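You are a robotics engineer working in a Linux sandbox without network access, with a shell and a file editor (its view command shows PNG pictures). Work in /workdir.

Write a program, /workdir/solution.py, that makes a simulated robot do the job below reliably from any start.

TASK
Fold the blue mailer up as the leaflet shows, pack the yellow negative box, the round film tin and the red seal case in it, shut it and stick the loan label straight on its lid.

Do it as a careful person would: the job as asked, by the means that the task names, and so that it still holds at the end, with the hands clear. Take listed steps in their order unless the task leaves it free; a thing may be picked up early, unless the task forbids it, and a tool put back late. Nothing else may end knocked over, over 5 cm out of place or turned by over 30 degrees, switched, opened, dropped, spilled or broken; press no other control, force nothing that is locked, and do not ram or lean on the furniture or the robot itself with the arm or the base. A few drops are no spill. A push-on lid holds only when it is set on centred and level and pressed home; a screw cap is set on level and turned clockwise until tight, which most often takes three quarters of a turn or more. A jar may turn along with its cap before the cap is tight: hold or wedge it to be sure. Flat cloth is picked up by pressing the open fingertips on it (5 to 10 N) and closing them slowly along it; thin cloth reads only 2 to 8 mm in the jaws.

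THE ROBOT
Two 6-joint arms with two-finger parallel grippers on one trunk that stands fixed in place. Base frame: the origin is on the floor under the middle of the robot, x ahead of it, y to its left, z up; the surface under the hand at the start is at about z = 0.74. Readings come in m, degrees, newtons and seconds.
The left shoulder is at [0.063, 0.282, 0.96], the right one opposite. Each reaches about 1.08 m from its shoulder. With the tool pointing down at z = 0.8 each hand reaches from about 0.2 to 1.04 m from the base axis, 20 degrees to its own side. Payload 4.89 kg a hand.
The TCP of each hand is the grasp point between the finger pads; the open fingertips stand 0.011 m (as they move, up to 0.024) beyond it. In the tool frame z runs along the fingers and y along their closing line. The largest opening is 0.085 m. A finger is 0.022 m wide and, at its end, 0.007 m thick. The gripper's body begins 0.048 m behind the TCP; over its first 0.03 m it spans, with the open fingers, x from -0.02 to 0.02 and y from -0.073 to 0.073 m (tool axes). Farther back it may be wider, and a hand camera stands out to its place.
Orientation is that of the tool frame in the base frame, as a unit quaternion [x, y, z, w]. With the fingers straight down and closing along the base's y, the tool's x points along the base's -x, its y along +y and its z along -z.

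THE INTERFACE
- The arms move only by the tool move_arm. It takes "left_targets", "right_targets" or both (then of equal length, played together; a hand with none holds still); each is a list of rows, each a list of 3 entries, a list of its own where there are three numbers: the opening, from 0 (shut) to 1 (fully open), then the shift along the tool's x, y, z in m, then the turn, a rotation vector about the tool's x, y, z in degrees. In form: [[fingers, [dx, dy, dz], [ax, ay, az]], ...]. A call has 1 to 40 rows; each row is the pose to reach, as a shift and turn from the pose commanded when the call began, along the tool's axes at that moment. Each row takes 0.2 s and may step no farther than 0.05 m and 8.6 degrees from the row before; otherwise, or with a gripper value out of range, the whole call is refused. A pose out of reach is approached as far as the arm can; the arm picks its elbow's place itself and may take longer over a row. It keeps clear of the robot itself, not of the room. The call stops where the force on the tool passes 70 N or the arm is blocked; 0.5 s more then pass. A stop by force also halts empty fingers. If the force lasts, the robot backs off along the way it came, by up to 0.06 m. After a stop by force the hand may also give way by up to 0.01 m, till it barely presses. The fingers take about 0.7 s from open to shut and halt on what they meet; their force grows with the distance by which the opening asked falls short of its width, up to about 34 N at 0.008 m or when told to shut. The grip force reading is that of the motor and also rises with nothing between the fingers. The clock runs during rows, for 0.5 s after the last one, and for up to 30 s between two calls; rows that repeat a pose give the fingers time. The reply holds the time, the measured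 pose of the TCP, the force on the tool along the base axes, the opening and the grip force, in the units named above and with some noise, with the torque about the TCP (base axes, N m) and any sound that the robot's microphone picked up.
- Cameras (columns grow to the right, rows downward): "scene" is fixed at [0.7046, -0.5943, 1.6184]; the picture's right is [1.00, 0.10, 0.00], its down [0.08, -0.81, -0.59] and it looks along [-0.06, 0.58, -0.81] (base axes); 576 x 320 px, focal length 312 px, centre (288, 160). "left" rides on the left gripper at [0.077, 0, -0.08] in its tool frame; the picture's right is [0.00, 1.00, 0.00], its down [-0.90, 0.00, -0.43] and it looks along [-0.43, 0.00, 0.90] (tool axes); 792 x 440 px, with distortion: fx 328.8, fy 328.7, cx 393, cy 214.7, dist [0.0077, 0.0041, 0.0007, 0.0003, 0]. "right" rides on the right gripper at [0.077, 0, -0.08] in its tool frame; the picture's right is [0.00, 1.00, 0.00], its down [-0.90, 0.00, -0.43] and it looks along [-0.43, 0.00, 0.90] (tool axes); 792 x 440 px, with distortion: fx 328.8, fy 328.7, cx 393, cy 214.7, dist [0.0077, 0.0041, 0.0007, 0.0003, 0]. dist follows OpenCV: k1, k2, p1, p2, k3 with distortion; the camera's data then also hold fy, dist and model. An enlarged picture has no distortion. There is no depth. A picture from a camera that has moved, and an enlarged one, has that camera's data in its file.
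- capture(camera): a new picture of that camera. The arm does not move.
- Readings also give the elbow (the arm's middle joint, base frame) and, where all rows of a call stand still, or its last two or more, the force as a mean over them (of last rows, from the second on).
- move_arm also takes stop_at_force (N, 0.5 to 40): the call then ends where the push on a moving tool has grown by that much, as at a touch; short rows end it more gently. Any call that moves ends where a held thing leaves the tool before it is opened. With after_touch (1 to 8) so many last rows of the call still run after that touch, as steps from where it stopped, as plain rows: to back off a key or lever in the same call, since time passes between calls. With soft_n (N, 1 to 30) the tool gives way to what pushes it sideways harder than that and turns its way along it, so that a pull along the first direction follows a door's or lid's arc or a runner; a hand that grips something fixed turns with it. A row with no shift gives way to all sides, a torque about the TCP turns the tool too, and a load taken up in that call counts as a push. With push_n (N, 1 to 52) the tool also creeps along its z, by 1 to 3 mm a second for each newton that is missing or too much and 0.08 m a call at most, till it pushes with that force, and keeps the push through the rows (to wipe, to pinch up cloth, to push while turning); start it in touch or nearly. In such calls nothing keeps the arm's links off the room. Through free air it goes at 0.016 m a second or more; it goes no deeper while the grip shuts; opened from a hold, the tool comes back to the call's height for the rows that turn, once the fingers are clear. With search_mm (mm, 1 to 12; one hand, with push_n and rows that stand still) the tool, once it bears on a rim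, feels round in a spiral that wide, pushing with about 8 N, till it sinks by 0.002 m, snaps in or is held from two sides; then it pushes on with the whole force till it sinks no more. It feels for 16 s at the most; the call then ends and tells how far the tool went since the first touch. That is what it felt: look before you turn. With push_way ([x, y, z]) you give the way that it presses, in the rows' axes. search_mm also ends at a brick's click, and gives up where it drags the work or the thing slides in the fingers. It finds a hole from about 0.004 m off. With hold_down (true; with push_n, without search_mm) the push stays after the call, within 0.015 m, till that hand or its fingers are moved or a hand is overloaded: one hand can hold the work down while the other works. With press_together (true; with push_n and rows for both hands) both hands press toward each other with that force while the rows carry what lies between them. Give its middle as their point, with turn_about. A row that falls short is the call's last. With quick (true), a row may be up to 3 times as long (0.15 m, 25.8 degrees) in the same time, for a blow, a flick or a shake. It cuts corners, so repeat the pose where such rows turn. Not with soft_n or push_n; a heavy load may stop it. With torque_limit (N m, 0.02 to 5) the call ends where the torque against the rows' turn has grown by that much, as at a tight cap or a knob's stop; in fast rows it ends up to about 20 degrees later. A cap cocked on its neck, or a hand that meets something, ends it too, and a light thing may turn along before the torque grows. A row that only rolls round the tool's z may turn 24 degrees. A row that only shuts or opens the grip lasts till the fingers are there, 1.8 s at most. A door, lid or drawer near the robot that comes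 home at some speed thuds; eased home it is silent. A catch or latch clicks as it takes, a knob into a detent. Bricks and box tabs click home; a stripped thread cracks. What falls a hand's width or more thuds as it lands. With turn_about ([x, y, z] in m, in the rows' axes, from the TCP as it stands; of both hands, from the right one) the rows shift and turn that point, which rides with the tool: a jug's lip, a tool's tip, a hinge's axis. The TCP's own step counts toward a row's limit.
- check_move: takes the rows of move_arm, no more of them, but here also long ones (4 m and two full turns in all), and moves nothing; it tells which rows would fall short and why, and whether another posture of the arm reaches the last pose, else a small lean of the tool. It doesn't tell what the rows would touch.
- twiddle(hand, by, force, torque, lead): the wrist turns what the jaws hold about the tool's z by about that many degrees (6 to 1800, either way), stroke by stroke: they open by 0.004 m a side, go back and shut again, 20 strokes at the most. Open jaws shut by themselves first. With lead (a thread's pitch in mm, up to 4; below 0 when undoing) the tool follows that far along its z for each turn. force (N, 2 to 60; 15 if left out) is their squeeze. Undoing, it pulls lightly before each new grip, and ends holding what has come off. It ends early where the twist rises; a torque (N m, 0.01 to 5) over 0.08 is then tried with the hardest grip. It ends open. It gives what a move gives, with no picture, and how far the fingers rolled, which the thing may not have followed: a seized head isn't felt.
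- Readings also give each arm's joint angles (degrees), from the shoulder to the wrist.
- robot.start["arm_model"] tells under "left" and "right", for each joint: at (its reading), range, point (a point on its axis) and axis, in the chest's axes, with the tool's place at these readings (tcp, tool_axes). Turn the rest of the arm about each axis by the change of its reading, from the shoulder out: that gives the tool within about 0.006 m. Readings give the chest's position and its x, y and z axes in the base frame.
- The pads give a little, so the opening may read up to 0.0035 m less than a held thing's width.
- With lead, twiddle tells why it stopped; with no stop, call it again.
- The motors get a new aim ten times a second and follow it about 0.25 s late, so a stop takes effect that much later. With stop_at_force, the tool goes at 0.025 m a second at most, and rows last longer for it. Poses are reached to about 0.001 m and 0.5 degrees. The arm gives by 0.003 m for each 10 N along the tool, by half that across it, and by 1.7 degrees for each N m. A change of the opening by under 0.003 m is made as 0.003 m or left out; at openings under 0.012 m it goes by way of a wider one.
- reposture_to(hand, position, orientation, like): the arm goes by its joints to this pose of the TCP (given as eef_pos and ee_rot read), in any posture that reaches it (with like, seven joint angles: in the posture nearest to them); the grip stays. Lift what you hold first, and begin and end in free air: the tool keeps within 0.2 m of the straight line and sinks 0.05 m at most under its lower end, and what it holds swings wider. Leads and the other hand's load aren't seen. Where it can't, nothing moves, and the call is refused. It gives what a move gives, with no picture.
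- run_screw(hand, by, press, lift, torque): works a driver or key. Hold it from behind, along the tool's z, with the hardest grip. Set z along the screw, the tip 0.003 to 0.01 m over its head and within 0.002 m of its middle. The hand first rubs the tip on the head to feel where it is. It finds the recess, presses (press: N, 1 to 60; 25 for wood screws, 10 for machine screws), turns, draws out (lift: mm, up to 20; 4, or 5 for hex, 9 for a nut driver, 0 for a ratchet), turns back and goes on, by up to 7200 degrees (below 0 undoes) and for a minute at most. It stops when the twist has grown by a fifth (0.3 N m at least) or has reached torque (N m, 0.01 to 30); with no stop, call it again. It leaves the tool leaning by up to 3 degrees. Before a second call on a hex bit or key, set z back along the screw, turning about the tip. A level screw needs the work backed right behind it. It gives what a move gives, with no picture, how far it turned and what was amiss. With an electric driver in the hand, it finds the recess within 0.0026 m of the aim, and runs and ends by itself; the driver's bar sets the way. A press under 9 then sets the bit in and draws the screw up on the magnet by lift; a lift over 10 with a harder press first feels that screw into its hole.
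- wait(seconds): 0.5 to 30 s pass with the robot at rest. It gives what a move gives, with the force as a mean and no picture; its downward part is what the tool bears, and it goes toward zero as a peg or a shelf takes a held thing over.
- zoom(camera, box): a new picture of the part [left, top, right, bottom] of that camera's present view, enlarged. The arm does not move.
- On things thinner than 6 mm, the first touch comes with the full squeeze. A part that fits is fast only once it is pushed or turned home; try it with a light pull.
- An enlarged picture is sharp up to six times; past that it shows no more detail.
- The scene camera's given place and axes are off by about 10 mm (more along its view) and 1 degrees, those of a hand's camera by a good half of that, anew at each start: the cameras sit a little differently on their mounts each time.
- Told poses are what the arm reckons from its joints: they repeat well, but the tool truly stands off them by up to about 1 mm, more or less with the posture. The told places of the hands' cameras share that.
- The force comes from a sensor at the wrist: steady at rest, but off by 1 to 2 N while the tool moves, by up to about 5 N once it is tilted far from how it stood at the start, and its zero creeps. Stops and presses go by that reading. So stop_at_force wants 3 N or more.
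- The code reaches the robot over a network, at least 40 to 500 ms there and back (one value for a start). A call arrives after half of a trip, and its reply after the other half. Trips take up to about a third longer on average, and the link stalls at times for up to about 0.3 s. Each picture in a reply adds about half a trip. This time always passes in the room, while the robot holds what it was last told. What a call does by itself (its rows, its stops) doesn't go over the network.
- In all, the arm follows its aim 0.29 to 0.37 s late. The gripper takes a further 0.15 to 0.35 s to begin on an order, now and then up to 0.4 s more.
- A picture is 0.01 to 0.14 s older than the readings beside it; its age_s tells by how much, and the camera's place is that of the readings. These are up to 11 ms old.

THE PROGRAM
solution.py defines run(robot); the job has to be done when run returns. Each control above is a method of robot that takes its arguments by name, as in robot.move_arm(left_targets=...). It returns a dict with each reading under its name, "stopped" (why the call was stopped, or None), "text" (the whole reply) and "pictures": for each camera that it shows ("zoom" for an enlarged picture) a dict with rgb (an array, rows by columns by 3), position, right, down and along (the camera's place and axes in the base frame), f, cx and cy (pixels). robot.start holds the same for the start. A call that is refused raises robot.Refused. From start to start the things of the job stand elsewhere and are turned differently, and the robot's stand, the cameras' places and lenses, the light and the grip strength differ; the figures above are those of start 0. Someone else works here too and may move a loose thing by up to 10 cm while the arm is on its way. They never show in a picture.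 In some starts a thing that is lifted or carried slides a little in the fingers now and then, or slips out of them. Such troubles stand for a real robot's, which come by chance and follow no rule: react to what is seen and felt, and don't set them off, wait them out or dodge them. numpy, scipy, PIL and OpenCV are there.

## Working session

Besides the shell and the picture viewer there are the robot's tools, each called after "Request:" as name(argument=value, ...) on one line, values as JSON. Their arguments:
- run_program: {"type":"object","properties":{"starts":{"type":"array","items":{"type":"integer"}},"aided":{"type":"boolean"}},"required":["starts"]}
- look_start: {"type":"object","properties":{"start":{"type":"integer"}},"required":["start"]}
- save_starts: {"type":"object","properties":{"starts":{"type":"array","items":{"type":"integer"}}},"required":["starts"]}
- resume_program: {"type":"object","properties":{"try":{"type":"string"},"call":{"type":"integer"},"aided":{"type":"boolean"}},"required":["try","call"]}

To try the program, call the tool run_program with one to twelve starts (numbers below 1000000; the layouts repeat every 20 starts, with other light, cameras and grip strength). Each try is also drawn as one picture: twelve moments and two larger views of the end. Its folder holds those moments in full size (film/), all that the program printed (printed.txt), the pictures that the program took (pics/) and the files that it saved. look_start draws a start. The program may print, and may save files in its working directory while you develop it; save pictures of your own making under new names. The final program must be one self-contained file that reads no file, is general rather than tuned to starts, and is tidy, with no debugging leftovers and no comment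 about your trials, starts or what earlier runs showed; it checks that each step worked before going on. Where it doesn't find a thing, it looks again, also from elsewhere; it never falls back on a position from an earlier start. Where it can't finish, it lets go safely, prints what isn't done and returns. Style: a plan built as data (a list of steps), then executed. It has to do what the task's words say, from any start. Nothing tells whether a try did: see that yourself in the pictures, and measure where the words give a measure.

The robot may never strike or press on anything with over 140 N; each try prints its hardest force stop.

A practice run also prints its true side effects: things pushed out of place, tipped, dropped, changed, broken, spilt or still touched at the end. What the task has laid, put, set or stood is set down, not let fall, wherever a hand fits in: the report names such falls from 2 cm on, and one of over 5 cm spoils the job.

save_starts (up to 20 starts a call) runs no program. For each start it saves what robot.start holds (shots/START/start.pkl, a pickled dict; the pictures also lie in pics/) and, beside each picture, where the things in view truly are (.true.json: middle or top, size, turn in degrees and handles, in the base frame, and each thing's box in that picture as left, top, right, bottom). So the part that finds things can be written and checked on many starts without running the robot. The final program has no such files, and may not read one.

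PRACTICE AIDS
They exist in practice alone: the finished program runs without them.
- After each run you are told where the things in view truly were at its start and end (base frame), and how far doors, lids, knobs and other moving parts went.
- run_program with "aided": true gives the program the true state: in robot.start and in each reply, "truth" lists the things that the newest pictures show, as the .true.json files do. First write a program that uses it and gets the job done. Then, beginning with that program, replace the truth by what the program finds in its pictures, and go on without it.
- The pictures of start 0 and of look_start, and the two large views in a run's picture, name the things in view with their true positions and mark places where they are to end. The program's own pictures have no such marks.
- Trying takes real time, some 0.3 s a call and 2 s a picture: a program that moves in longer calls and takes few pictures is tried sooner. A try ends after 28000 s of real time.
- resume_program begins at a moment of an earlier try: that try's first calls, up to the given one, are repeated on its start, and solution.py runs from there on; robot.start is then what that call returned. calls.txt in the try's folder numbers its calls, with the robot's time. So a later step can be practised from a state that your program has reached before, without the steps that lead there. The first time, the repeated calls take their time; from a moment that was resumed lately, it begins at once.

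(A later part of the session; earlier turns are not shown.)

```bash
cd /workdir; cat src/5_steps.py src/6_plan.py
```

```text
# ------------------------------------------------------------------------------------------------ folding the walls

BESIDE = tip_at((-40, -210, 160), DOWN)
GENTLE = 35
SQUARE = {'front': 86, 'back': 86}
EAR_IN = 72
UPRIGHT = 84


def pry(work, pose, out, edge, highest, level=None):
    """Lifts a flat panel's edge by the friction of one pad, and so far that it stays up a little.

    `pose` has that pad on the table at the edge, and `out` points away from the edge. `edge(angle, preload)` is the
    edge's way. The table's height is felt beside the edge, or on the panel at the pose `level`.
    """
    near = shifted(pose, 8 * out)
    probe = level or near
    work.glide([shifted(probe, 40 * UP), shifted(probe, 6 * UP)], step=25)
    pose = shifted(pose, (work.feel(-12 * UP).p[2] - probe.p[2] + .5) * UP)
    work.go([shifted(level, 15 * UP), shifted(near, 15 * UP), shifted(near, 6 * UP)] if level else shifted(near, 3 * UP), step=25)
    free = work.rig.force(work.hand)
    lift = [shifted(pose, edge(angle, 8 + work.job.tries)) for angle in (0, 0, 0, 2, 4, *range(6, highest + 1, 3))]
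    work.go([shifted(pose, 8 * out)] * 2 + lift, step=3, settle=1)
    caught = np.linalg.norm(work.rig.force(work.hand) - free) > 2.5
    work.glide([shifted(pose, edge(highest) + 16 * out), shifted(pose, edge(highest)[2] * UP + 8 * out)], step=15)
    if not caught:
        raise Hitch('the edge has slipped off the finger')


def nearer_side(job):
    return 'L' if job.mailer.frame()(vec(300, 0, 0))[1] > 20 else 'R'


def raise_lid(work):
    """Stands the flap up, pinches it and swings the lid and the back wall up by it."""
    y, out, R = -40, vec(1, 0, 0), lean(0, 4, 270)
    bends = {name: work.bend(name) for name in ('back', 'lid', 'flap')}

    def edge(angle, preload=0):
        return spot('flap', (300 - preload, y, 0), {'flap': angle})[0] - vec(300, y, 0)

    def pinching(back, g=0., lid=0):
        R = lean(180, max(0, back - 60) * .55, 270)
        return tip_at(spot('lid', (244, y, BOARD / 2), {'back': back, 'lid': lid})[0] - 26 * R[:, 2], R, g)
    if sum(bends.values()) < 40:
        pose = pad_at((300, y, 0), R, 1., out)
        if bends['flap'] < 10:
            pry(work, pose, out, edge, 39)
        else:
            work.glide(shifted(pose, 8 * out + 90 * UP))
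        work.glide(shifted(pose, 8 * out + 3 * UP), step=15)
        work.go([shifted(pose, edge(angle) - vec(3 * (angle < 70), 0, 10 + .4 * max(0, angle - 45)))
                 for angle in (12, 18, 24, 30, 37, 45, 55, 65, 75, 82, 90)], step=6)
        work.go([shifted(pinching(0, g), (BOARD / 2 - FULL_OPENING / 2 * g) * out) for g in (.8, .6, .4, .2)], step=5)
        start = 0
    else:
        start, around = bends['back'], pinching(bends['back'], 1., bends['lid'])
        work.glide([shifted(around, 80 * UP), around], step=20)
    work.go(pinching(start), step=5, settle=4)
    if work.rig.width(work.hand) < 1.5:
        raise Hitch('the flap is not between the fingers')
    work.go([pinching(back) for back in (10, 20, 35, 50, 65, 80, 95, 105, 115) if back > start], step=12, settle=1, carrying=True)
    work.go([pinching(back) for back in (100, 85, 70, 55)], step=20)
    work.go(pinching(55, .7), settle=3)
    work.glide([shifted(pinching(55, .7), 50 * UP), tip_at((215, y, 230), lean(0, 0, 225))])


def fold_back(job):
    """Card springs back, so the wall is pressed far past upright."""
    work = Work(job, nearer_side(job))
    work.hold(against((-40, 0, BOARD), lean(170, 32, 90)))
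    if work.bend('back') < 35:
        raise_lid(work)
    else:
        work.glide([tip_at((130, -240, 270), DOWN), tip_at((240, -200, 250), DOWN)])
    work.glide([tip_at((240, -50, 230), DOWN), tip_at((235, -50, 150), DOWN)])
    work.go([pushing('back', 61.5 + r, -55, lean(0, by), {'back': angle}) for angle, r, by in (
        (55, 185, 5), (75, 175, 15), (90, 160, 25), (97, 120, 30), (102, 80, 30), (105, 52, 30), (115, 50, 30), (130, 48, 30),
        (140, 48, 25), (150, 50, 25), (160, 52, 25), (168, 52, 25))], step=10, settle=1, limit=GENTLE)
    work.dwell(7 + 4 * job.tries)
    work.go([pushing('back', 110, -40, lean(0, 30), {'back': angle}) for angle in (140, 120, 100)]
            + [tip_at((130, -100, 80), lean(0, 15))], step=12)
    work.glide([tip_at((150, -230, 130), DOWN), tip_at((20, -240, 200), DOWN)])
    work.release()


def fold_front(job):
    work = Work(job)
    y, out, R = -68, vec(-1, 0, 0), lean(180, 4, 270)

    def edge(angle, preload=0):
        return spot('front', (-124.3 + preload, y, 0), {'front': angle})[0] - vec(-124.3, y, 0)

    def pressing(angle, y=-75, by=25):
        return pushing('front', -113, y, lean(215, by, 200), {'front': angle})
    work.hold(against((27, -10, BOARD), lean(108, 30, 165)))
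    work.go(BESIDE)
    if work.bend('front') < 20:
        work.go(tip_at((-70, -110, 130), R, 1.))
        pry(work, pad_at((-124.3, y, 0), R, 1., out), out, edge, 63, pad_at((-68, -94, BOARD), R, 1., out))
    under = against((-124.3, y, 0), DOWN, out)
    work.glide([shifted(work.frame.local(work.rig.aim[work.hand]), vec(-10, 0, 30)), shifted(under, 10 * out + 100 * UP),
                shifted(under, 10 * out + 6 * UP)], step=25)
    work.go([shifted(under, edge(angle) - 4 * out - 10 * UP) for angle in (18, 24, 30, 37, 45, 55, 65)], step=6)
    work.go([pressing(80, y, 10), pressing(100, y, 20)] + [pressing(angle) for angle in (120, 135, 148, 158, 167)],
            step=8, settle=1, limit=GENTLE)
    work.dwell(5 + 4 * job.tries)
    work.go([pressing(angle) for angle in (150, 130, 110, 90, 70)], step=12)
    work.glide([tip_at((-110, -120, 100), DOWN), BESIDE])
    work.release()


def fold_ears(side, job):
    work = Work(job, side)

    def front_ear(angle):
        return pushing('Rfront ear', -80, -150, DOWN, {**SQUARE, 'Rfront ear': angle})
    work.hold(ON_FLOOR)
    work.go(BESIDE)
    if work.bend('front ear') < EAR_IN:
        work.glide([shifted(front_ear(-50), 70 * UP), front_ear(-50)], step=25)
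        work.go([front_ear(angle) for angle in (-15, 15, 45, 70, 90, 110, 130, 145, 160, 175)], step=10, settle=1, limit=GENTLE)
        work.dwell(3 * job.tries)
        work.go([front_ear(angle) for angle in (150, 120, 90, 60)] + [shifted(front_ear(60), 70 * UP)], step=15)
    if work.bend('back ear') < EAR_IN:
        under_wing = lean(282, 44)
        sweep = [pushing('Rback ear', 86, -150, lean(*tilt), {**SQUARE, 'Rback ear': angle}) for angle, *tilt in (
            (0, 282, 44), (25, 282, 44), (50, 255, 35, 190), (70, 225, 26, 205), (90, 215, 24, 200), (110, 208, 25, 195),
            (130, 200, 26, 190), (145, 195, 28, 190), (160, 195, 30, 190), (175, 195, 30, 190))]
        work.glide([tip_at(point, under_wing) for point in ((40, -200, 130), (120, -166, 110), (120, -163, 75))], step=25)
        work.go([tip_at((120, -150, 26), under_wing)] + sweep, step=10, settle=1, limit=GENTLE)
        work.dwell(3 * job.tries)
        work.go([sweep[7], sweep[5], sweep[3], shifted(sweep[3], vec(-20, -40, 70))], step=15)
    work.glide(BESIDE)
    work.release()


def square_walls(job):
    """The side walls only fit between front and back walls that stand, and don't lean in; the ears' folding tips them out.

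    They are pushed in till their ears meet the floor, which straightens the lid too, and are then eased back from inside.
    """
    work = Work(job, nearer_side(job))
    slanted = lean(180, 25)

    def front(angle):
        return pushing('front', -115, -50, DOWN, {'front': angle})

    def back(angle, r, by):
        return pushing('back', 61.5 + r, -55, lean(0, by), {'back': angle})

    def inside(name, x, R):
        points = (spot(name, (x, -45, BOARD), {name: angle}) for angle in (108, 96, 87.5, 87.5, 87.5, 108))
        return [against(point, R, -normal) for point, normal in points]
    work.hold(ON_FLOOR)
    work.go(BESIDE)
    if work.bend('front') < UPRIGHT + 1:
        work.glide([shifted(front(60), 70 * UP), front(60)], step=30)
        work.go([front(85), front(96 + 2 * job.tries)], step=6, settle=1, limit=12)
        work.go([front(60), shifted(front(60), 70 * UP), BESIDE], step=20)
    if work.bend('back') < UPRIGHT + 1 or work.bend('lid') < -6:
        work.glide([tip_at((40, -245, 220), DOWN), tip_at((230, -220, 220), DOWN), tip_at((235, -55, 200), DOWN), back(50, 185, 5)])
        work.go([back(60, 175, 10), back(72, 160, 20), back(82, 140, 25), back(88, 120, 25), back(97 + 2 * job.tries, 110, 25)],
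                step=8, settle=1, limit=14)
        work.glide([back(70, 110, 25), tip_at((170, -240, 150), DOWN), tip_at((20, -245, 180), DOWN), BESIDE], step=30)
    work.glide(tip_at((0, -45, 100), slanted))
    work.go(inside('back', 115, slanted) + inside('front', -115, DOWN), step=12)
    work.glide([tip_at((-35, -45, 110), DOWN), BESIDE])
    work.release()


ROLLING = lean(180, 35)


def stand_side(work):
    """Stands the outer wall up and bends the inner one in; it ends with the open fingers astride them."""
    out, rest = vec(0, -1, 0), vec(0, -240, 0)

    def edge(inner, preload=0, outer=0):
        return spot('Rinner', rest - preload * out, {'Router': outer, 'Rtop': inner / 2, 'Rinner': inner / 2})[0] - rest

    def rolling(outer, inner, g, x, by):
        point, normal = spot('Rinner', (x, -220, 0), {'Router': outer, 'Rtop': .3 * inner, 'Rinner': .7 * inner})
        return one_against(point, lean(180, by), normal, g, -out)
    work.go(BESIDE._replace(g=1.))
    if work.bend('top') + work.bend('inner') > 90:
        path = [pad_at(spot('Router', (15, -163, -2), {'Router': angle})[0], ROLLING, 1., out)
                for angle in np.linspace(work.bend('outer') - 15, 90, 5)]
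        work.glide([shifted(path[0], 70 * UP), path[0]], step=25)
        work.go(path + [rolling(90, 120, .7, 15, 35)], step=8, settle=1, limit=GENTLE)
        return
    if work.bend('outer') + work.bend('top') + work.bend('inner') < 14:
        pry(work, pad_at(rest, lean(270, 4), 1., out), out, edge, 66)
        work.go(shifted(pad_at(rest, lean(270, 4), 1., out), 8 * out + 85 * UP))
    under = tip_at(rest + 10 * out, DOWN)
    work.glide([shifted(under, 3 * out + 90 * UP), shifted(under, 3 * out + 90 * UP), shifted(under, 3 * out + 6 * UP)], step=20)
    work.go([shifted(under, edge(inner, 0, outer) - 20 * UP)
             for outer, inner in ((0, 26), (0, 30), (2, 42), (6, 52), (12, 55), (20, 55), (30, 55))]
            + [rolling(*stage) for stage in ((45, 55, 0, 4, 8), (60, 55, 0, 9, 16), (75, 55, .35, 14, 26), (90, 55, .7, 15, 35),
                                             (90, 80, .7, 15, 35), (90, 100, .7, 15, 35), (90, 120, .7, 15, 35))], step=8, settle=1)


def roll_side(side, job):
    """Rolls the inner wall over the ears, pinches it so that its tabs stand over the floor's slots, and presses them in."""
    work, rig = Work(job, side), job.rig

    def astride(g, z):
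        return tip_at((15, -111 + FULL_OPENING / 2 * max(g, .14), z), ROLLING, g)
    work.hold(ON_FLOOR)
    stand_side(work)
    work.release()
    for g, z in ((.55, 44), (.45, 36), (.35, 31), (.25, 28)):
        work.go(astride(g, z), step=5, settle=2)
    rig.clicked = False
    work.go(astride(.04, 27), settle=5)
    for again in range(3):
        if again:
            rig.fingers(work.hand, .45)
            rig.fingers(work.hand, 0.)
        if rig.width(work.hand) < 12.5:
            work.go(astride(rig.aim[work.hand].g, -3), step=3, settle=3)
            if not rig.clicked:
                work.go(astride(rig.aim[work.hand].g, -8), step=3, settle=5)
            rig.go({work.hand: rig.measured(work.hand)})
        if rig.clicked:
            job.finished.add(side + 'tabs')
            break
    rig.fingers(work.hand, 1.)
    work.glide([shifted(astride(.04, 27), 90 * UP, 1.), BESIDE._replace(g=1.)], step=25)


# ----------------------------------------------------------------------------------------------------------- packing

# `spot` is where a thing is set down; from there it is slid along to `end`, where the hand has no room.
Item = namedtuple('Item', 'name look packed_look width height spot end')
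ITEMS = (Item('yellow negative box', YELLOW_BOX, YELLOW_BOX, 48, 17, (1.5, -30), -66),
         Item('round film tin', TIN, TIN_STICKER, 56, 17, (24, 30), 63),
         Item('red seal case', RED_CASE, RED_CASE, 46, 16, (-8, 2), None))
GRIP = lean(180, 20)
CARRY = 88


def packed(job, item):
    """Where the thing lies in the mailer, as (x, y, yaw) in the mailer's frame, or None."""
    frame, far_end = job.mailer.frame(), item.spot[1] > 20
    found = locate([job.views[far_end]], item.packed_look, frame(vec(0, 50 * far_end, BOARD + item.height)), 90 - 40 * far_end)
    if found:
        x, y, _ = frame.local(found.origin)
        if abs(x) < 45 and abs(y) < 85:
            return vec(x, y, wrap(found.yaw - frame.yaw, 180))
    return None


def pick(job, item):
    """Takes the thing across its width and lifts it; gives the poses at which it was gripped and to which it was lifted."""
    rig = job.rig
    found = job.search('left', lambda views, *where: locate(views, item.look, *where), TABLE + 5 + item.height, job.tray)
    bearing = job.tray.yaw if item.look is TIN else found.yaw
    for _ in range(3):
        place = Frame(*found.origin[:2], wrap(bearing + 50, 180) - 50, TABLE + 5)
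        grip = place(against((0, 0, 2.5), GRIP, g=item.width / FULL_OPENING))._replace(g=(item.width + 16) / FULL_OPENING)
        rig.glide({'left': shifted(grip, CARRY * UP)})
        found, before = locate([job.view('left', holding=True)], item.look, found.origin, 130), found
        if not found:
            raise Hitch(f'the {item.name} is out of sight')
        if np.linalg.norm(found.origin - before.origin) < 6:
            break
        bearing = bearing if item.look is TIN else found.yaw
    rig.go({'left': shifted(grip, 30 * UP)}, step=20)
    rig.go({'left': grip}, step=5, limit=10)
    rig.fingers('left', (item.width - 9) / FULL_OPENING)
    if abs(rig.width('left') - item.width) > 4:
        raise Hitch(f'the {item.name} is not gripped right')
    rig.rise('left', CARRY, step=15, carrying=True)
    return rig.aim['left']


def set_down(rig, item, drop):
    """Lowers what the left hand holds till it rests, about `drop` further down; gives how much higher than that it was."""
    start = rig.aim['left'].p[2]
    rig.go({'left': shifted(rig.aim['left'], -min(15, drop) * UP)}, step=10, carrying=True)
    return rig.feel('left', -(drop - 5) * UP, step=4, force=4.5, carrying=True).p[2] - (start - drop)


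def let_go(rig, item):
    rig.go({'left': shifted(rig.aim['left'], .5 * UP, (item.width + 7) / FULL_OPENING)}, settle=3)
    rig.rise('left', CARRY, step=15)


def pack(item, job):
    rig, frame = job.rig, job.mailer.frame()
    lifted = pick(job, item)
    over = frame(against((*item.spot, BOARD + 2.5 + CARRY), GRIP, g=item.width / FULL_OPENING))._replace(g=lifted.g)
    aside = shifted(over, frame.R @ vec(-20, 250 - item.spot[1], 0))
    try:
        rig.glide({'left': [aside, over]}, step=25, carrying=True)
< truncated lines 297-319 >
... = packed(job, item)
    way = np.sign(item.end)

    def behind(middle, z):
        return against((x, way * (item.width / 2 + 10) - middle, z), GRIP)
    start, end = y - 6 * way, item.end
    work.glide([tip_at((-20, -200, 160), GRIP), behind(start, 100)])
    work.go(behind(start, 30), step=20)
    work.go(behind(start, 7), step=5, limit=8)
    work.go([behind(end, 7), behind(end, 7), behind(end - 5 * way, 7)], step=6)
    work.glide([behind(end - 5 * way, 100), tip_at((-20, -200, 160), GRIP)], step=25)


# ---------------------------------------------------------------------------------------------------------- shutting

ON_RIM = tip_at((10, 114, RIM + 2), lean(90, 18, 90))


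def fold_wing(side, job):
    """The lid's own crease is the weaker one, so the helper holds the lid by its flap and bears down on it."""
    work = Work(job, side)
    bends = {name: work.bend(name) for name in ('back', 'lid', 'flap')}
    R = lean(180, np.clip(sum(bends.values()) - 90, 0, 35), 90) @ turn_y(-20)
    pinch = tip_at(spot('flap', (276, 35, BOARD / 2), bends)[0], R)

    def off(distance):
        return shifted(pinch, -distance * R[:, 2], .6)

    def wing(angle, toward):
        return pushing('Rwing', 195, -139, lean(toward, 30), {**bends, 'Rwing': angle})
    work.glide(tip_at((0, -235, 200), DOWN), [shifted(off(80), vec(0, 80, 0)), off(70)])
    job.confirm(work.hand)
    work.glide(helper=off(0), step=20)
    work.go(helper=pinch, settle=4)
    if work.rig.width(work.helper) < 1.5:
        raise Hitch('the flap is not between the fingers')
    work.rig.bear(work.helper, 20)
    work.glide([shifted(wing(-25, 300), vec(0, -50, 0)), wing(-25, 300)], step=25)
    work.go([wing(*stage) for stage in ((0, 300), (15, 300), (30, 300), (45, 295), (60, 285), (75, 270), (90, 250), (105, 230),
                                        (120, 215), (135, 205), (150, 195), (165, 190), (178, 190))], step=10, settle=1, limit=20)
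    work.dwell(2 * job.tries)
    work.glide([wing(150, 195), wing(120, 215), wing(90, 250), wing(65, 270), tip_at((0, -235, 200), DOWN)], step=20)
    work.go(helper=pinch)
    work.go(helper=off(0), settle=3)
    work.glide(helper=[off(70), shifted(off(80), vec(0, 100, 0))], step=25)


def fold_flap(job):
    """Presses down on the flap's edge till its crease gives, and then on its face."""
    work = Work(job)
    back, lid, flap = (work.bend(name) for name in ('back', 'lid', 'flap'))

    def edge(angle):
        return against(spot('flap', (300, 30, BOARD / 2), {'back': back, 'lid': lid, 'flap': angle})[0] + 1.5 * UP, DOWN)
    work.hold(ON_RIM, 30, (-30, 60, 80))
    work.glide([shifted(edge(flap), vec(-40, -100, 40)), shifted(edge(flap), 20 * UP), shifted(edge(flap), 5 * UP)], step=25)
    sweep = [edge(angle) for angle in np.linspace(flap, 80, 7)[1:]] + [
        pushing('flap', 244 + reach, 30, lean(200, by), {'back': back, 'lid': lid + more, 'flap': angle})
        for more, angle, reach, by in ((0, 92, 45, 5), (7, 102, 35, 10), (17, 110, 30, 15), (32, 114, 28, 20), (42, 116, 28, 24))]
    work.go(sweep, step=7, settle=1, limit=20)
    work.dwell(2 + 3 * job.tries)
    work.go(sweep[-2:3:-1], step=15)
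    work.glide([shifted(sweep[4], 50 * UP), shifted(sweep[4], vec(-40, -120, 60))], step=25)
    work.release()


def shut_lid(job):
    """With one finger on the flap and one on the lid, steers the flap in behind the front wall; then presses the lid home."""
    work = Work(job)
    start = work.bend('lid')

    def steering(lid, flap, reach, opening=37):
        bends = {'back': 89, 'lid': lid, 'flap': flap}
        point, (fold, normal) = spot('flap', (244 + reach, 0, 0), bends)[0], spot('lid', (244, 0, 0), bends)
        by = max(-10, lid - 91 + math.degrees(math.asin(min(1, (fold - point) @ normal / opening))))
        return pad_at(point, lean(180, by, 270), opening / FULL_OPENING, vec(-1, 0, 0))

    def pressing(lid, by, opening):
        return pad_at(spot('lid', (212, 0, 0), {'back': 89, 'lid': lid})[0], lean(180, by, 270), opening / FULL_OPENING, vec(1, 0, 0))
    work.hold(ON_RIM, 25, (-30, 60, 80))
    if start < 65:
        first = steering(start, work.bend('flap') - 4, 32)
        work.glide([shifted(first, vec(0, -100, 50)), shifted(first, 20 * UP), first], step=25)
        work.go([steering(max(lid, start), *rest) for lid, *rest in (
            (0, 95, 31), (5, 108, 30), (18, 110, 30), (30, 110, 30), (45, 110, 30), (58, 112, 29), (66, 112, 28), (72, 112, 26))],
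            step=8, settle=1, limit=20)
        work.go([pressing(73, 22, 45), pressing(75, 10, 55)], step=5, settle=1, limit=20)
    else:
        work.glide(shifted(pressing(start, 0, 60), 40 * UP))
    work.go([pressing(80, 0, 60), pressing(86, -5, 60), pressing(95 + job.tries, -5, 60)], step=5, settle=2, limit=20)
    work.rig.rise(work.hand, 80)
    work.release()


# --------------------------------------------------------------------------------------------------------- labelling

LABEL_SPOT = vec(2, -18, RIM)
CORNER = vec(-28, -52, 0)
BOND = -15.3  # from here on the label sticks to its backing


def holding_label(skew, offset, by, g=0.):
    """The fingers at the label's corner, `by` off the vertical; `skew` swings the hand about the pads' normal."""
    R = lean(180, by, 270)
    return tip_at(CORNER + vec(*offset) - 11 * sin(abs(skew)) * R[:, 2], R @ turn_y(skew), g)


def peel(job):
    """Takes the label by a corner and rolls it up off its backing, which takes far less force than pulling.

    Gives `holding_label` with the skew that was used.
    """
    rig = job.rig
    label = job.feeder = job.search('right', locate_label, FEEDER_TOP, job.feeder)
    lid = Frame(*job.mailer.frame()(LABEL_SPOT)[:2], job.mailer['yaw'], TABLE + RIM)
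    stages = ((label, (-50, 0, 80), 40), (label, (-46, 0, 3), 55), (label, (10, 0, 20), 10), (label, (10, 0, 90), 55),
              (lid, (25, 28, 85), 58), (lid, (-10, 0, 10), 58), (lid, (-50, 0, 20), 55))
    skew = next((skew for skew in (0, 25, -15, 35, -25, 45)
                 if rig.reaches('right', [frame(holding_label(skew, *stage)) for frame, *stage in stages])), None)
    if skew is None:
        raise Hitch('the label is out of reach')
    holding = partial(holding_label, skew)
    rig.glide({'right': label(holding((-50, 0, 80), 40, .35))})
    again = locate([job.view('right', holding=True)], LABEL, label.origin, 40)
    if not again or np.linalg.norm(again.origin - label.origin) > 8:
        raise Hitch('the label has been moved')
    rig.glide({'right': label(holding((-42, 0, 3), 55, .35))}, step=25)
    rig.go({'right': label(holding((0, 0, 3), 55, .35))}, step=5, limit=8)
    rig.go({'right': label(holding((0, 0, 3), 55))}, settle=4)
    rig.go({'right': [label(holding((BOND - CORNER[0] - r * cos(angle), 0, r * sin(angle)), 90 - angle))
                      for angle, r in ((40, 12.5), (60, 12.5), (80, 12.5), (80, 24))]}, step=3, limit=10)
    rig.go({'right': label(holding((10, 0, 45), 40))}, step=5, limit=10)
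    rig.glide({'right': label(holding((10, 0, 90), 55))}, step=10)
    return holding


def label_on_lid(job, views):
    """How far the label lies off its place on the lid, as (x, y, yaw) in the mailer's frame, or None."""
    frame = job.mailer.frame()
    found = locate(views, LABEL, frame(LABEL_SPOT), 60)
    return found and vec(*(frame.local(found.origin) - LABEL_SPOT)[:2], wrap(found.yaw - frame.yaw, 180))


def lay_label(job):
    """The label slides on the lid till it is pressed, so it is lined up by sight and only then tacked down."""
    rig = job.rig
    holding = peel(job)
    aside = rig.aim['right']
    for _ in range(3):
        rig.glide({'right': aside, 'left': job.mailer.frame()(looking(LABEL_SPOT, 300, 90, 25))}, step=20)
        job.mailer, _ = track([job.view('left')], job.mailer, {})
        frame = job.mailer.frame()
        carrier = Frame(*frame(LABEL_SPOT)[:2], frame.yaw, TABLE + RIM)
        rig.glide({'right': carrier(holding((25, 28, 85), 58))}, step=20)
        if job.in_place('left'):
            break
    rig.glide({'right': [carrier(holding(*stage)) for stage in (((12, 14, 45), 58), ((3, 4, 20), 58), ((0, 0, 10), 55))]}, step=6)
    for _ in range(4):
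        error = label_on_lid(job, [job.view('left')])
        if error is None or (np.linalg.norm(error[:2]) < 3.5 and abs(error[2]) < 1):
            break
        middle = frame(LABEL_SPOT + vec(*error[:2], 0))
        origin = frame(LABEL_SPOT) + turn_z(-error[2]) @ (carrier.origin - middle)
        rig.go({'right': carrier(holding(22 * UP, 58))}, step=6)
        carrier = Frame(*origin[:2], carrier.yaw - error[2], TABLE + RIM)
        rig.glide({'right': [carrier(holding(z * UP, by)) for z, by in ((22, 58), (10, 55))]}, step=6)
    for x, y in ((13, 35), (23, -5)):
        tack = frame(against(LABEL_SPOT + vec(x, y, 0), lean(90, 25, 90)))
        rig.glide({'left': [shifted(tack, 35 * UP), shifted(tack, 8 * UP)]}, step=25)
        rig.feel('left', -18 * UP, force=8)
        if y > 0:
            rig.rise('left', 25)
    rig.bear('left', 10)
    rig.go({'right': carrier(holding(11 * UP, 55, .14))}, settle=3)
    rig.go({'right': [carrier(holding(offset, 55, .14)) for offset in ((-8, 0, 12), (-26, 0, 14), (-50, 0, 20))]}, step=5)
    rig.rise('left', 80)
    rig.glide({'right': carrier(holding((-50, -110, 130), 30))})


def press_label(job):
    """Dabs the label down from its middle outward; strokes would drag the mailer along."""
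    work = Work(job)
    error = label_on_lid(job, job.views)
    label = Frame(*(LABEL_SPOT[:2] + error[:2]), error[2], RIM)
    spots = sorted(((x, y) for x in np.linspace(-35, 35, 5) for y in np.linspace(-52, 52, 9)), key=lambda at: math.hypot(*at))
    middle = label(tip_at((0, 0, 0), DOWN))
    work.glide([shifted(middle, 70 * UP), shifted(middle, 8 * UP)], step=25)
    level = work.feel(-16 * UP).p[2] - middle.p[2]
    work.go([label(tip_at((*at, level + z), DOWN)) for at in spots for z in (12, 12, -4, -4, -4, 12)], step=40)
    work.rig.rise(work.hand, 80, step=25)
    job.finished.add('pressed')


# -------------------------------------------------------------------------------------------------------------- plan

def ground(side, *areas):
    """Points that fill areas beside the mailer, each given as (least x, greatest x, reach, height)."""
    return [(x, y if side == 'L' else -y, z) for low, high, reach, z in areas
            for x in np.linspace(low, high, 2 + (high - low) // 60) for y in np.linspace(130, reach, 2 + (reach - 130) // 70)]


def ear_room(side):
    return Room(ground(side, (-110, 10, 232, 60), (10, 170, 266, 45), (-110, 160, 172, 0)), (230, 0), (500, 650))


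def roll_room(side):
    return Room(ground(side, (-16, 16, 266, 0), (-16, 16, 311, 75)), (150, 0), (500, 660))


WALL_ROOM = Room([], (310, 0), (500, 650))
PACK_ROOM = Room(ground('L', (-20, 130, 195, 0)), (150, 0), (500, 660))
LID_ROOM = Room([], (150, 0), (500, 660))
LABEL_ROOM = Room([], (70, 0), (570, 680))


def bent(ease, **least):
    """Whether creases are bent that far at least; after each further try, `ease` less will do."""
    return lambda job: all(job.mailer[name] >= angle - ease * max(0, job.tries - 1) for name, angle in least.items())


def squared(job):
    slack = 1.5 * max(0, job.tries - 1)
    return all(UPRIGHT - slack < job.mailer[name] < 90.5 + slack for name in SQUARE) and job.mailer['lid'] > -8 - slack


def locked(side, job):
    return side + 'tabs' in job.finished and job.mailer.rolled(side)


def slid(item, job):
    place = packed(job, item)
    return place is not None and (place[1] - item.end) * np.sign(item.end) > -4


def label_straight(job):
    error = label_on_lid(job, job.views)
    return error is not None and abs(error[2]) < 5 and abs(error[0]) < 13 and abs(error[1]) < 22


# A step is tried till it is done; `expected` is how it should leave the creases.
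Step = namedtuple('Step', 'name do done room expected')
PLAN = [
    Step('find the mailer, the tray and the label', survey, lambda job: 'survey' in job.finished, None, {}),
    Step('fold the back wall up', fold_back, bent(4, back=82), WALL_ROOM,
         {'back': 79, 'lid': -13, 'flap': 25, 'Lback ear': -25, 'Rback ear': -25}),
    Step('fold the front wall up', fold_front, bent(4, front=84), LID_ROOM, {'front': 85, 'Lfront ear': -30, 'Rfront ear': -30}),
    *(Step(f'fold the {name} ears in', partial(fold_ears, side), bent(2, **{side + 'front ear': EAR_IN, side + 'back ear': EAR_IN}),
           ear_room(side), {'front': 80, 'back': 75, side + 'front ear': 88, side + 'back ear': 86})
      for name, side in (('right', 'R'), ('left', 'L'))),
    Step('stand the front and back walls upright', square_walls, squared, LID_ROOM, {'front': 88, 'back': 88, 'lid': 0}),
    *(Step(f'roll the {name} wall in', partial(roll_side, side), partial(locked, side), roll_room(side),
           {'front': 88, 'back': 88, side + 'outer': 90, side + 'top': 90, side + 'inner': 90})
      for name, side in (('left', 'L'), ('right', 'R'))),
    *(step for item in ITEMS for step in (
        Step(f'pack the {item.name}', partial(pack, item), lambda job, item=item: packed(job, item) is not None, PACK_ROOM, {}),
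        Step(f'slide the {item.name} to its end', partial(slide, item), partial(slid, item), None, {}))[:2 if item.end else 1]),
    *(Step(f'fold the {name} wing in', partial(fold_wing, side), bent(2, **{side + 'wing': 83}), None, {side + 'wing': 90, 'lid': 0})
      for name, side in (('right', 'R'), ('left', 'L'))),
    Step('fold the flap in', fold_flap, bent(3, flap=54), None, {'lid': 2, 'flap': 64}),
    Step('shut the lid', shut_lid, bent(0, lid=86), None, {'lid': 91, 'flap': 89}),
    Step('lay the label on the lid', lay_label, lambda job: label_on_lid(job, job.views) is not None, LABEL_ROOM, {}),
    Step('press the label on', press_label, lambda job: 'pressed' in job.finished and label_straight(job), None, {}),
]
TRIES = 4


def carry_out(job, step, later):
    """Tries a step till a look shows that it is done; gives whether it is."""
    job.tries = 0
    while not step.done(job):
        if job.tries == TRIES:
            return False
        try:
            if step.room:
                make_room(job, [step.room] + [other.room for other in later if other.room][:3])
            step.do(job)
        except (Hitch, job.robot.Refused) as hitch:
            print(f'Hitch in "{step.name}": {hitch}')
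            job.retreat()
        if job.mailer:
            job.look(step.expected)
        job.tries += 1
    return True


def run(robot):
    job = Job(robot)
    for k, step in enumerate(PLAN):
        try:
            done = carry_out(job, step, PLAN[k + 1:])
        except Exception as trouble:
            print(f'Gave up: {trouble!r}')
            job.retreat()
            done = False
        if not done:
            print('Not done: ' + '; '.join(step.name for step in PLAN[k:]))
            return
    print('All done.')
```

```bash
cd /workdir; sed -n 290,322p src/5_steps.py; cat dev/tail.py; cat dev/off.py; cat dev/build.py; nproc
```

```text
def pack(item, job):
    rig, frame = job.rig, job.mailer.frame()
    lifted = pick(job, item)
    over = frame(against((*item.spot, BOARD + 2.5 + CARRY), GRIP, g=item.width / FULL_OPENING))._replace(g=lifted.g)
    aside = shifted(over, frame.R @ vec(-20, 250 - item.spot[1], 0))
    try:
        rig.glide({'left': [aside, over]}, step=25, carrying=True)
        job.mailer, fit = track([job.view('right')], job.mailer, {})
        frame = job.mailer.frame()
        goal = frame(vec(*item.spot, BOARD + item.height + CARRY))
        held = locate([job.view('left', holding=True)], item.packed_look, goal, 30)
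        if not held or np.linalg.norm(held.origin - goal) > 14:
            raise Hitch(f'the {item.name} has slipped, or the mailer has been moved')
        rig.glide({'left': shifted(rig.aim['left'], goal - held.origin)}, carrying=True)
        if set_down(rig, item, CARRY) > 8 + 12 * (job.tries > 1):
            raise Hitch(f'the {item.name} does not reach the floor')
    except Hitch:
        if abs(rig.width('left') - item.width) < 4:
            rig.go({'left': [over, aside, lifted]}, step=20)
            set_down(rig, item, CARRY)
            let_go(rig, item)
        raise
    let_go(rig, item)
    rig.glide({'left': shifted(aside, 60 * UP)})


def slide(item, job):
    """Pushes the thing to its end of the mailer with the shut fingers."""
    work = Work(job, 'L')
    x, y, _ = packed(job, item)
    way = np.sign(item.end)

    def behind(middle, z):


# ===================================================================================================== dev harness
import pickle as _pickle, time as _time, traceback as _tb, base64 as _b64, copy as _copy
_LOG, _TXT = [], open('log.txt', 'w')
def _say(*a):
    print(*a, file=_TXT, flush=True)
def _short(n):
    n = n.replace('blue mailer ', '').replace('right ', 'R').replace('left ', 'L').replace('wall top', 'top').replace(' wall', '').replace('lid wing', 'wing').replace('tuck ', '')
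    return n
def _true(truth):
    T = {t['name']: t for t in truth or []}
    out = {_short(n): t['now'] for n, t in T.items() if 'now' in t and n.startswith('blue mailer')}
    if 'blue mailer' in T:
        m = T['blue mailer']; out.update(x=m['centre'][0]*1000, y=m['centre'][1]*1000, yaw=wrap(m['yaw']+90))
    return out
class _Proxy:
    def __init__(s, robot, n0):
        s._r, s.start, s.Refused, s.n, s.clock, s.truth, s.fmax = robot, robot.start, robot.Refused, n0, 0, [], 0
    def __getattr__(s, name):
        def call(**k):
            s.n += 1
            r = getattr(s._r, name)(**k)
            s.clock = r.get('clock', s.clock)
            if name == 'capture':
                s.truth = r.get('truth')
                s.pic = r['pictures'][k['camera']]
            return r
        return call
def _state(job):
    return dict(mounts=job.mounts, mailer=job.mailer and (job.mailer.place, job.mailer.bends), depth=job.depth, finished=set(job.finished),
                aim={h: tuple(p) for h, p in job.rig.aim.items()},
                frames={k: (*v.origin[:2], v.yaw, v.origin[2]) for k, v in vars(job).items() if isinstance(v, Frame)},
                extra={k: v for k, v in vars(job).items() if isinstance(v, (dict, float, int, np.ndarray)) and k != 'mounts'})
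_view, _look, _play, _carry, _track = Job.view, Job.look, Rig.play, carry_out, track
def _view2(job, hand, *a, **k):
    v = _view(job, hand, *a, **k); R = job.robot
    v.n, v.truth = R.n, R.truth
    _LOG.append(dict(kind='view', n=R.n, hand=hand, opening=job.rig.width(hand)/FULL_OPENING, mount=job.mounts[hand], a=a, k=k, truth=R.truth,
                     pic={q: w for q, w in R.pic.items() if q != 'rgb'}, jpg=cv2.imencode('.png', np.uint8(R.pic['rgb']))[1], state=_copy.deepcopy(_state(job))))
    return v
def track(views, before, expected, *a, **k):
    t = _time.process_time()
    m, fit = _track(views, before, expected, *a, **k)
    T = {}
    for v in views: T.update(_true(v.truth))
    _LOG.append(dict(kind='track', ns=[v.n for v in views], before=(before.place, before.bends), expected=expected, true=T, got=(m.place, m.bends), fit=fit))
    keys = [*Mailer.PLACE, *m.showing()[1:]]
    _say(f'  track {[v.n for v in views]} fit {fit:.2f} {_time.process_time()-t:.1f}s', ' '.join(
        f'{q}={m[q]:.0f}' + (f'({T[q]:.0f}!)' if q in T and abs(T[q]-m[q]) > (2 if q in Mailer.PLACE else 4) else '')
        for q in keys if q in Mailer.PLACE or abs(m[q]-before[q]) > 3 or abs(T.get(q, m[q])-m[q]) > 4))
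    return m, fit
def _play2(rig, paths, *a, **k):
    n0, start = rig.robot.n, dict(rig.aim)
    why = _play(rig, paths, *a, **k)
    f = {h: np.round(rig.reply[h+'_wrist_force']).astype(int).tolist() for h in paths}
    _LOG.append(dict(kind='play', n=(n0+1, rig.robot.n), paths={h: [tuple(p) for p in (v if isinstance(v, list) else [v])] for h, v in paths.items()},
                     start={h: tuple(p) for h, p in start.items()}, a=a, k=k, why=why, text=rig.reply['text'],
                     measured={h: tuple(rig.measured(h)) for h in HANDS}, step=_STEP[0], mailer=_STEP[1].mailer and (_STEP[1].mailer.place, _STEP[1].mailer.bends)))
    if _STEP[0] is not None and _STEP[0] >= _TRACE and rig.robot._r.start.get('truth') and min(rig.aim[h].p[2] for h in paths) < TABLE+190:
        r = rig.robot.capture(camera='scene'); _LOG[-1]['truth'] = r.get('truth')
    heard = [l for l in rig.reply['text'].splitlines() if 'heard' in l]
    if (why and 'as much as was asked' not in why) or heard or max(np.linalg.norm(v) for v in f.values()) > 33:
        _say(f'    call {rig.robot.n}', why or '', heard, f, [round(rig.width(h), 1) for h in paths])
    return why
_STEP = [None, None]
_TRACE = 6
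def carry_out(job, step, later):
    k = len(PLAN)-len(later)-1
    _STEP[:] = k, job
    _LOG.append(dict(kind='step', k=k, n=job.robot.n, state=_copy.deepcopy(_state(job))))
    _say(f'[{k}] call {job.robot.n} t={job.robot.clock:.0f} {step.name}')
    if _STOP is not None and k >= _STOP:
        raise KeyboardInterrupt
    return _carry(job, step, later)
_print = print
def print(*a, **k):
    _print(*a, **k)
    if 'file' not in k: _say('  >>', f'(call {_STEP[1].robot.n})' if _STEP[1] else '', *a)
Job.view, Rig.play = _view2, _play2
_run, _init = run, Job.__init__
def run(robot):
    global PLAN
    R = _Proxy(robot, _RESUME['n'] if _RESUME else 0)
    if _RESUME:
        R.start = R.wait(seconds=.5)
        def init(job, robot):
            _init(job, robot); S = _RESUME['state']
            job.mounts, job.depth, job.finished = S['mounts'], S['depth'], S['finished']
            job.mailer = Mailer(*S['mailer'])
            for q, v in S['frames'].items(): setattr(job, q, Frame(*v))
            for q, v in S['extra'].items(): setattr(job, q, v)
            job.rig.aim = {h: Pose(*p) for h, p in S['aim'].items()}
            _STEP[:] = _RESUME['k'], job
            job.look({})
        Job.__init__ = init
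        PLAN[:_RESUME['k']] = [step._replace(done=lambda job: True) for step in PLAN[:_RESUME['k']]]
    try:
        _run(R)
    except KeyboardInterrupt:
        pass
    except Exception:
        _say(_tb.format_exc()); _print(_tb.format_exc())
    finally:
        _say(f'end call {R.n} t={R.clock:.0f} cpu={_time.process_time():.0f}')
        _pickle.dump(_LOG, open('log.pkl', 'wb'))
import sys, glob, json, pickle, time
exec(''.join(open(f).read() for f in sorted(glob.glob('/workdir/src/[1-6]_*.py'))))
np.set_printoptions(precision=1,suppress=True,linewidth=200)
def load(d): return pickle.load(open(glob.glob(f'/workdir/runs/{d}*')[0]+'/log.pkl','rb'))
M6={'left': vec(4.3, 0.6, 0.8, 0.1, 0.6, 0.1), 'right': vec( -6.5,  -0.2, -18.1,   0.6,   0.3,   0.3)}
def pv(run,name,opening=1,holding=False,mounts=M6):
    f=glob.glob(f'/workdir/runs/{run}*/pics/{name}*.png')[0]; p=json.load(open(f[:-4]+'.json')); p['rgb']=cv2.imread(f)[...,::-1]
    hand='left' if 'left' in f else 'right'
    return View(hand,p,opening,mounts[hand],holding)
def lv(e):
    p=dict(e['pic']); p['rgb']=cv2.imdecode(e['jpg'],1); v=View(e['hand'],p,e['opening'],e['mount'],*e['a'],**e['k']); v.n=e['n']; v.truth=e['truth']; return v
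def overlay(view,solids,marks=()):
    im=np.ascontiguousarray(np.uint8(view.rgb)[...,::-1])
    for prism,R,t in solids:
        px=np.int32(view.project(prism.corners[:prism.sides]@R.T+t)*8); cv2.polylines(im,[px],True,(0,255,255),1,cv2.LINE_AA,3)
    return im
def fr(f): return f and (f.origin.round(1).tolist(),round(float(f.yaw),1))
"""build.py [final] | [stop=K] [resume=runs/NNN_startS:K]"""
import sys, glob, pickle, base64
args = dict(a.split('=') if '=' in a else (a, '') for a in sys.argv[1:])
src = ''.join(open(f).read() for f in sorted(glob.glob('/workdir/src/[1-6]_*.py')))
if 'final' not in args:
    res = None
    if 'resume' in args:
        d, k = args['resume'].split(':')
        d = glob.glob(f'/workdir/runs/{d}*')[0]
        res = [e for e in pickle.load(open(d+'/log.pkl', 'rb')) if e['kind'] == 'step' and e['k'] == int(k)][-1]
        print('resume', d.split('/')[-1], 'call', res['n'])
    src += '\nimport pickle as _pickle, base64 as _b64\n_RESUME = _pickle.loads(_b64.b64decode(%r))\n_STOP = %s\n' % (base64.b64encode(pickle.dumps(res)), args.get('stop'))
    src += open('/workdir/dev/tail.py').read()
    if 'extra' in args:
        src += open(args['extra']).read()
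open('/workdir/solution.py', 'w').write(src)
compile(src, 'solution.py', 'exec')
2
```

```bash
cd /workdir; cat dev/label.py
```

```text
def tell(robot, tag, cam, F):
    T = truth(robot.capture(camera=cam))
    print(tag, [(n[-6:], F.local(1000*np.array(T[n]['centre'])).round().tolist(), (T[n]['yaw']+90-F.yaw+180) % 360-180, T[n].get('tilt'), T[n].get('foot_top_z')) for n in ('loan label', 'label feeder') if n in T and (n[1] == 'o' or T[n]['tilt'])])
    return T
def peel(robot, rig, by, d, Y, path):
    rig.go(right=looking((690, -428, 815), 230, 180, 0)); t = truth(robot.capture(camera='right'))['loan label']
    L = Frame(t['centre'][0]*1000, t['centre'][1]*1000, t['yaw']+90, 815)
    P = lambda x, z, g, by=by: tip_at((x, Y, z), lean(180, by, 270), g)
    F = []
    rig.go(right=L([P(-90, 70, .3, 0)]), settle=2); F.append(rig.force('right'))
    rig.go(right=L([P(-90, 70, .3, 35)]), settle=2); F.append(rig.force('right'))
    rig.go(right=L([P(-90, 70, .3), P(-70, 3, .3)]), left=L(looking((-30, 0, 10), 260, 90, 62)), settle=2); F.append(rig.force('right')); F = np.array(F)
    f0 = lambda b: np.array([np.interp(b, (0, 35, by), F[:, k]) for k in range(3)])
    rig.go(right=L(P(-46+d, 2, .3)), step=8, settle=2)
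    rig.go(right=L(P(-46+d, 2, 0)), settle=4); print(rig.width('right'), rig.last['right_grasp_force'], rig.force('right')-f0(by))
    for x, z, b in path:
        rig.go(right=L(P(x, z, 0, b)), step=2, settle=2); print(rig.force('right')-f0(b), end=' '); T = tell(robot, (x, z, b), 'left', L)
        if T['label feeder']['tilt'] > 3 or T['loan label']['foot_top_z'][0] > .83: break
    return L
def zoom(robot, cam, P, size):
    pic = robot.capture(camera=cam)['pictures'][cam]; d = np.array(P)/1000-pic['position']; z = d@pic['along']
    u = pic['cx']+pic['f']*(d@pic['right'])/z; v = pic['cy']+pic['f']*(d@pic['down'])/z; w = pic['f']*size/1000/z
    return robot.zoom(camera=cam, box=[max(0, int(u-w)), max(0, int(v-w*.555)), min(792, int(u+w)), min(440, int(v+w*.555))])
def peel2(robot, rig, by=55, Y=-52):
    rig.go(right=looking((690, -428, 815), 230, 180, 0)); t = truth(robot.capture(camera='right'))['loan label']
    L = Frame(t['centre'][0]*1000, t['centre'][1]*1000, t['yaw']+90, 815)
    P = lambda x, z, g, by=by: tip_at((x, Y, z), lean(180, by, 270), g)
    A = lambda a, r: P(-15.3-r*cos(a), r*sin(a), 0, 90-a)
    rig.go(right=L([P(-90, 70, .35), P(-70, 3, .35)])); rig.go(right=L(P(-28, 3, .35)), step=8, settle=1)
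    rig.go(right=L(P(-28, 3, 0)), settle=4); print(rig.width('right'), rig.last['right_grasp_force'])
    rig.go(right=L([A(40, 12.5), A(60, 12.5), A(80, 12.5), A(80, 24)]), step=3); print(rig.force('right'))
    rig.go(right=L([P(-18, 45, 0, 40), P(-25, 75, 0, 80)]), step=10); tell(robot, 'off', 'right', L)
def lay(robot, rig, B, by=80):
    P = lambda x, z, by=by, g=0, y=0: tip_at((-28+x, -72+y, 66+z), lean(180, by, 270), g)
    rig.go(right=B(P(0, 70)), step=20); rig.go(left=B(looking((0, -20, 90), 230, 90, 60))); tell(robot, 'over', 'left', B)
    for k in ((0, 45), (0, 36), (0, 28), (0, 22, 75), (0, 16, 65), (0, 10, 55)):
        rig.go(right=B(P(*k)), step=5, settle=2); print(rig.force('right'), end=''); tell(robot, k, 'left', B)
    R = lean(90, 25, 90)
    for x, y in ((15, 15), (25, -25)):
        rig.go(left=B([against((x, y, 110), R), against((x, y, 72), R)]), free=True); rig.touch('left', -14*UP, 8); print(B.local(rig.measured('left')).p-against((x, y, 66), R).p)
        if y > 0: rig.by('left', 30*UP)
    rig.bear('left', 10); tell(robot, 'pressed', 'left', B)
    rig.go(right=B(P(0, 11, 55, .14)), settle=3); tell(robot, 'open', 'left', B)
    for k in ((-8, 12), (-16, 13), (-26, 14), (-50, 20)):
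        rig.go(right=B(P(*k, 55, .14)), step=4, settle=1); print(rig.force('right'), end=''); tell(robot, k, 'left', B)
    release(rig, 'left', 60); rig.go(right=B(P(-60, 120, 30, 0, -150)), left=B(looking((0, -20, 66), 200, 90, 55))); tell(robot, 'laid', 'left', B)
    rig.go(left=B(looking((0, -20, 66), 220, 180, 0))); tell(robot, 'laid', 'left', B)
```

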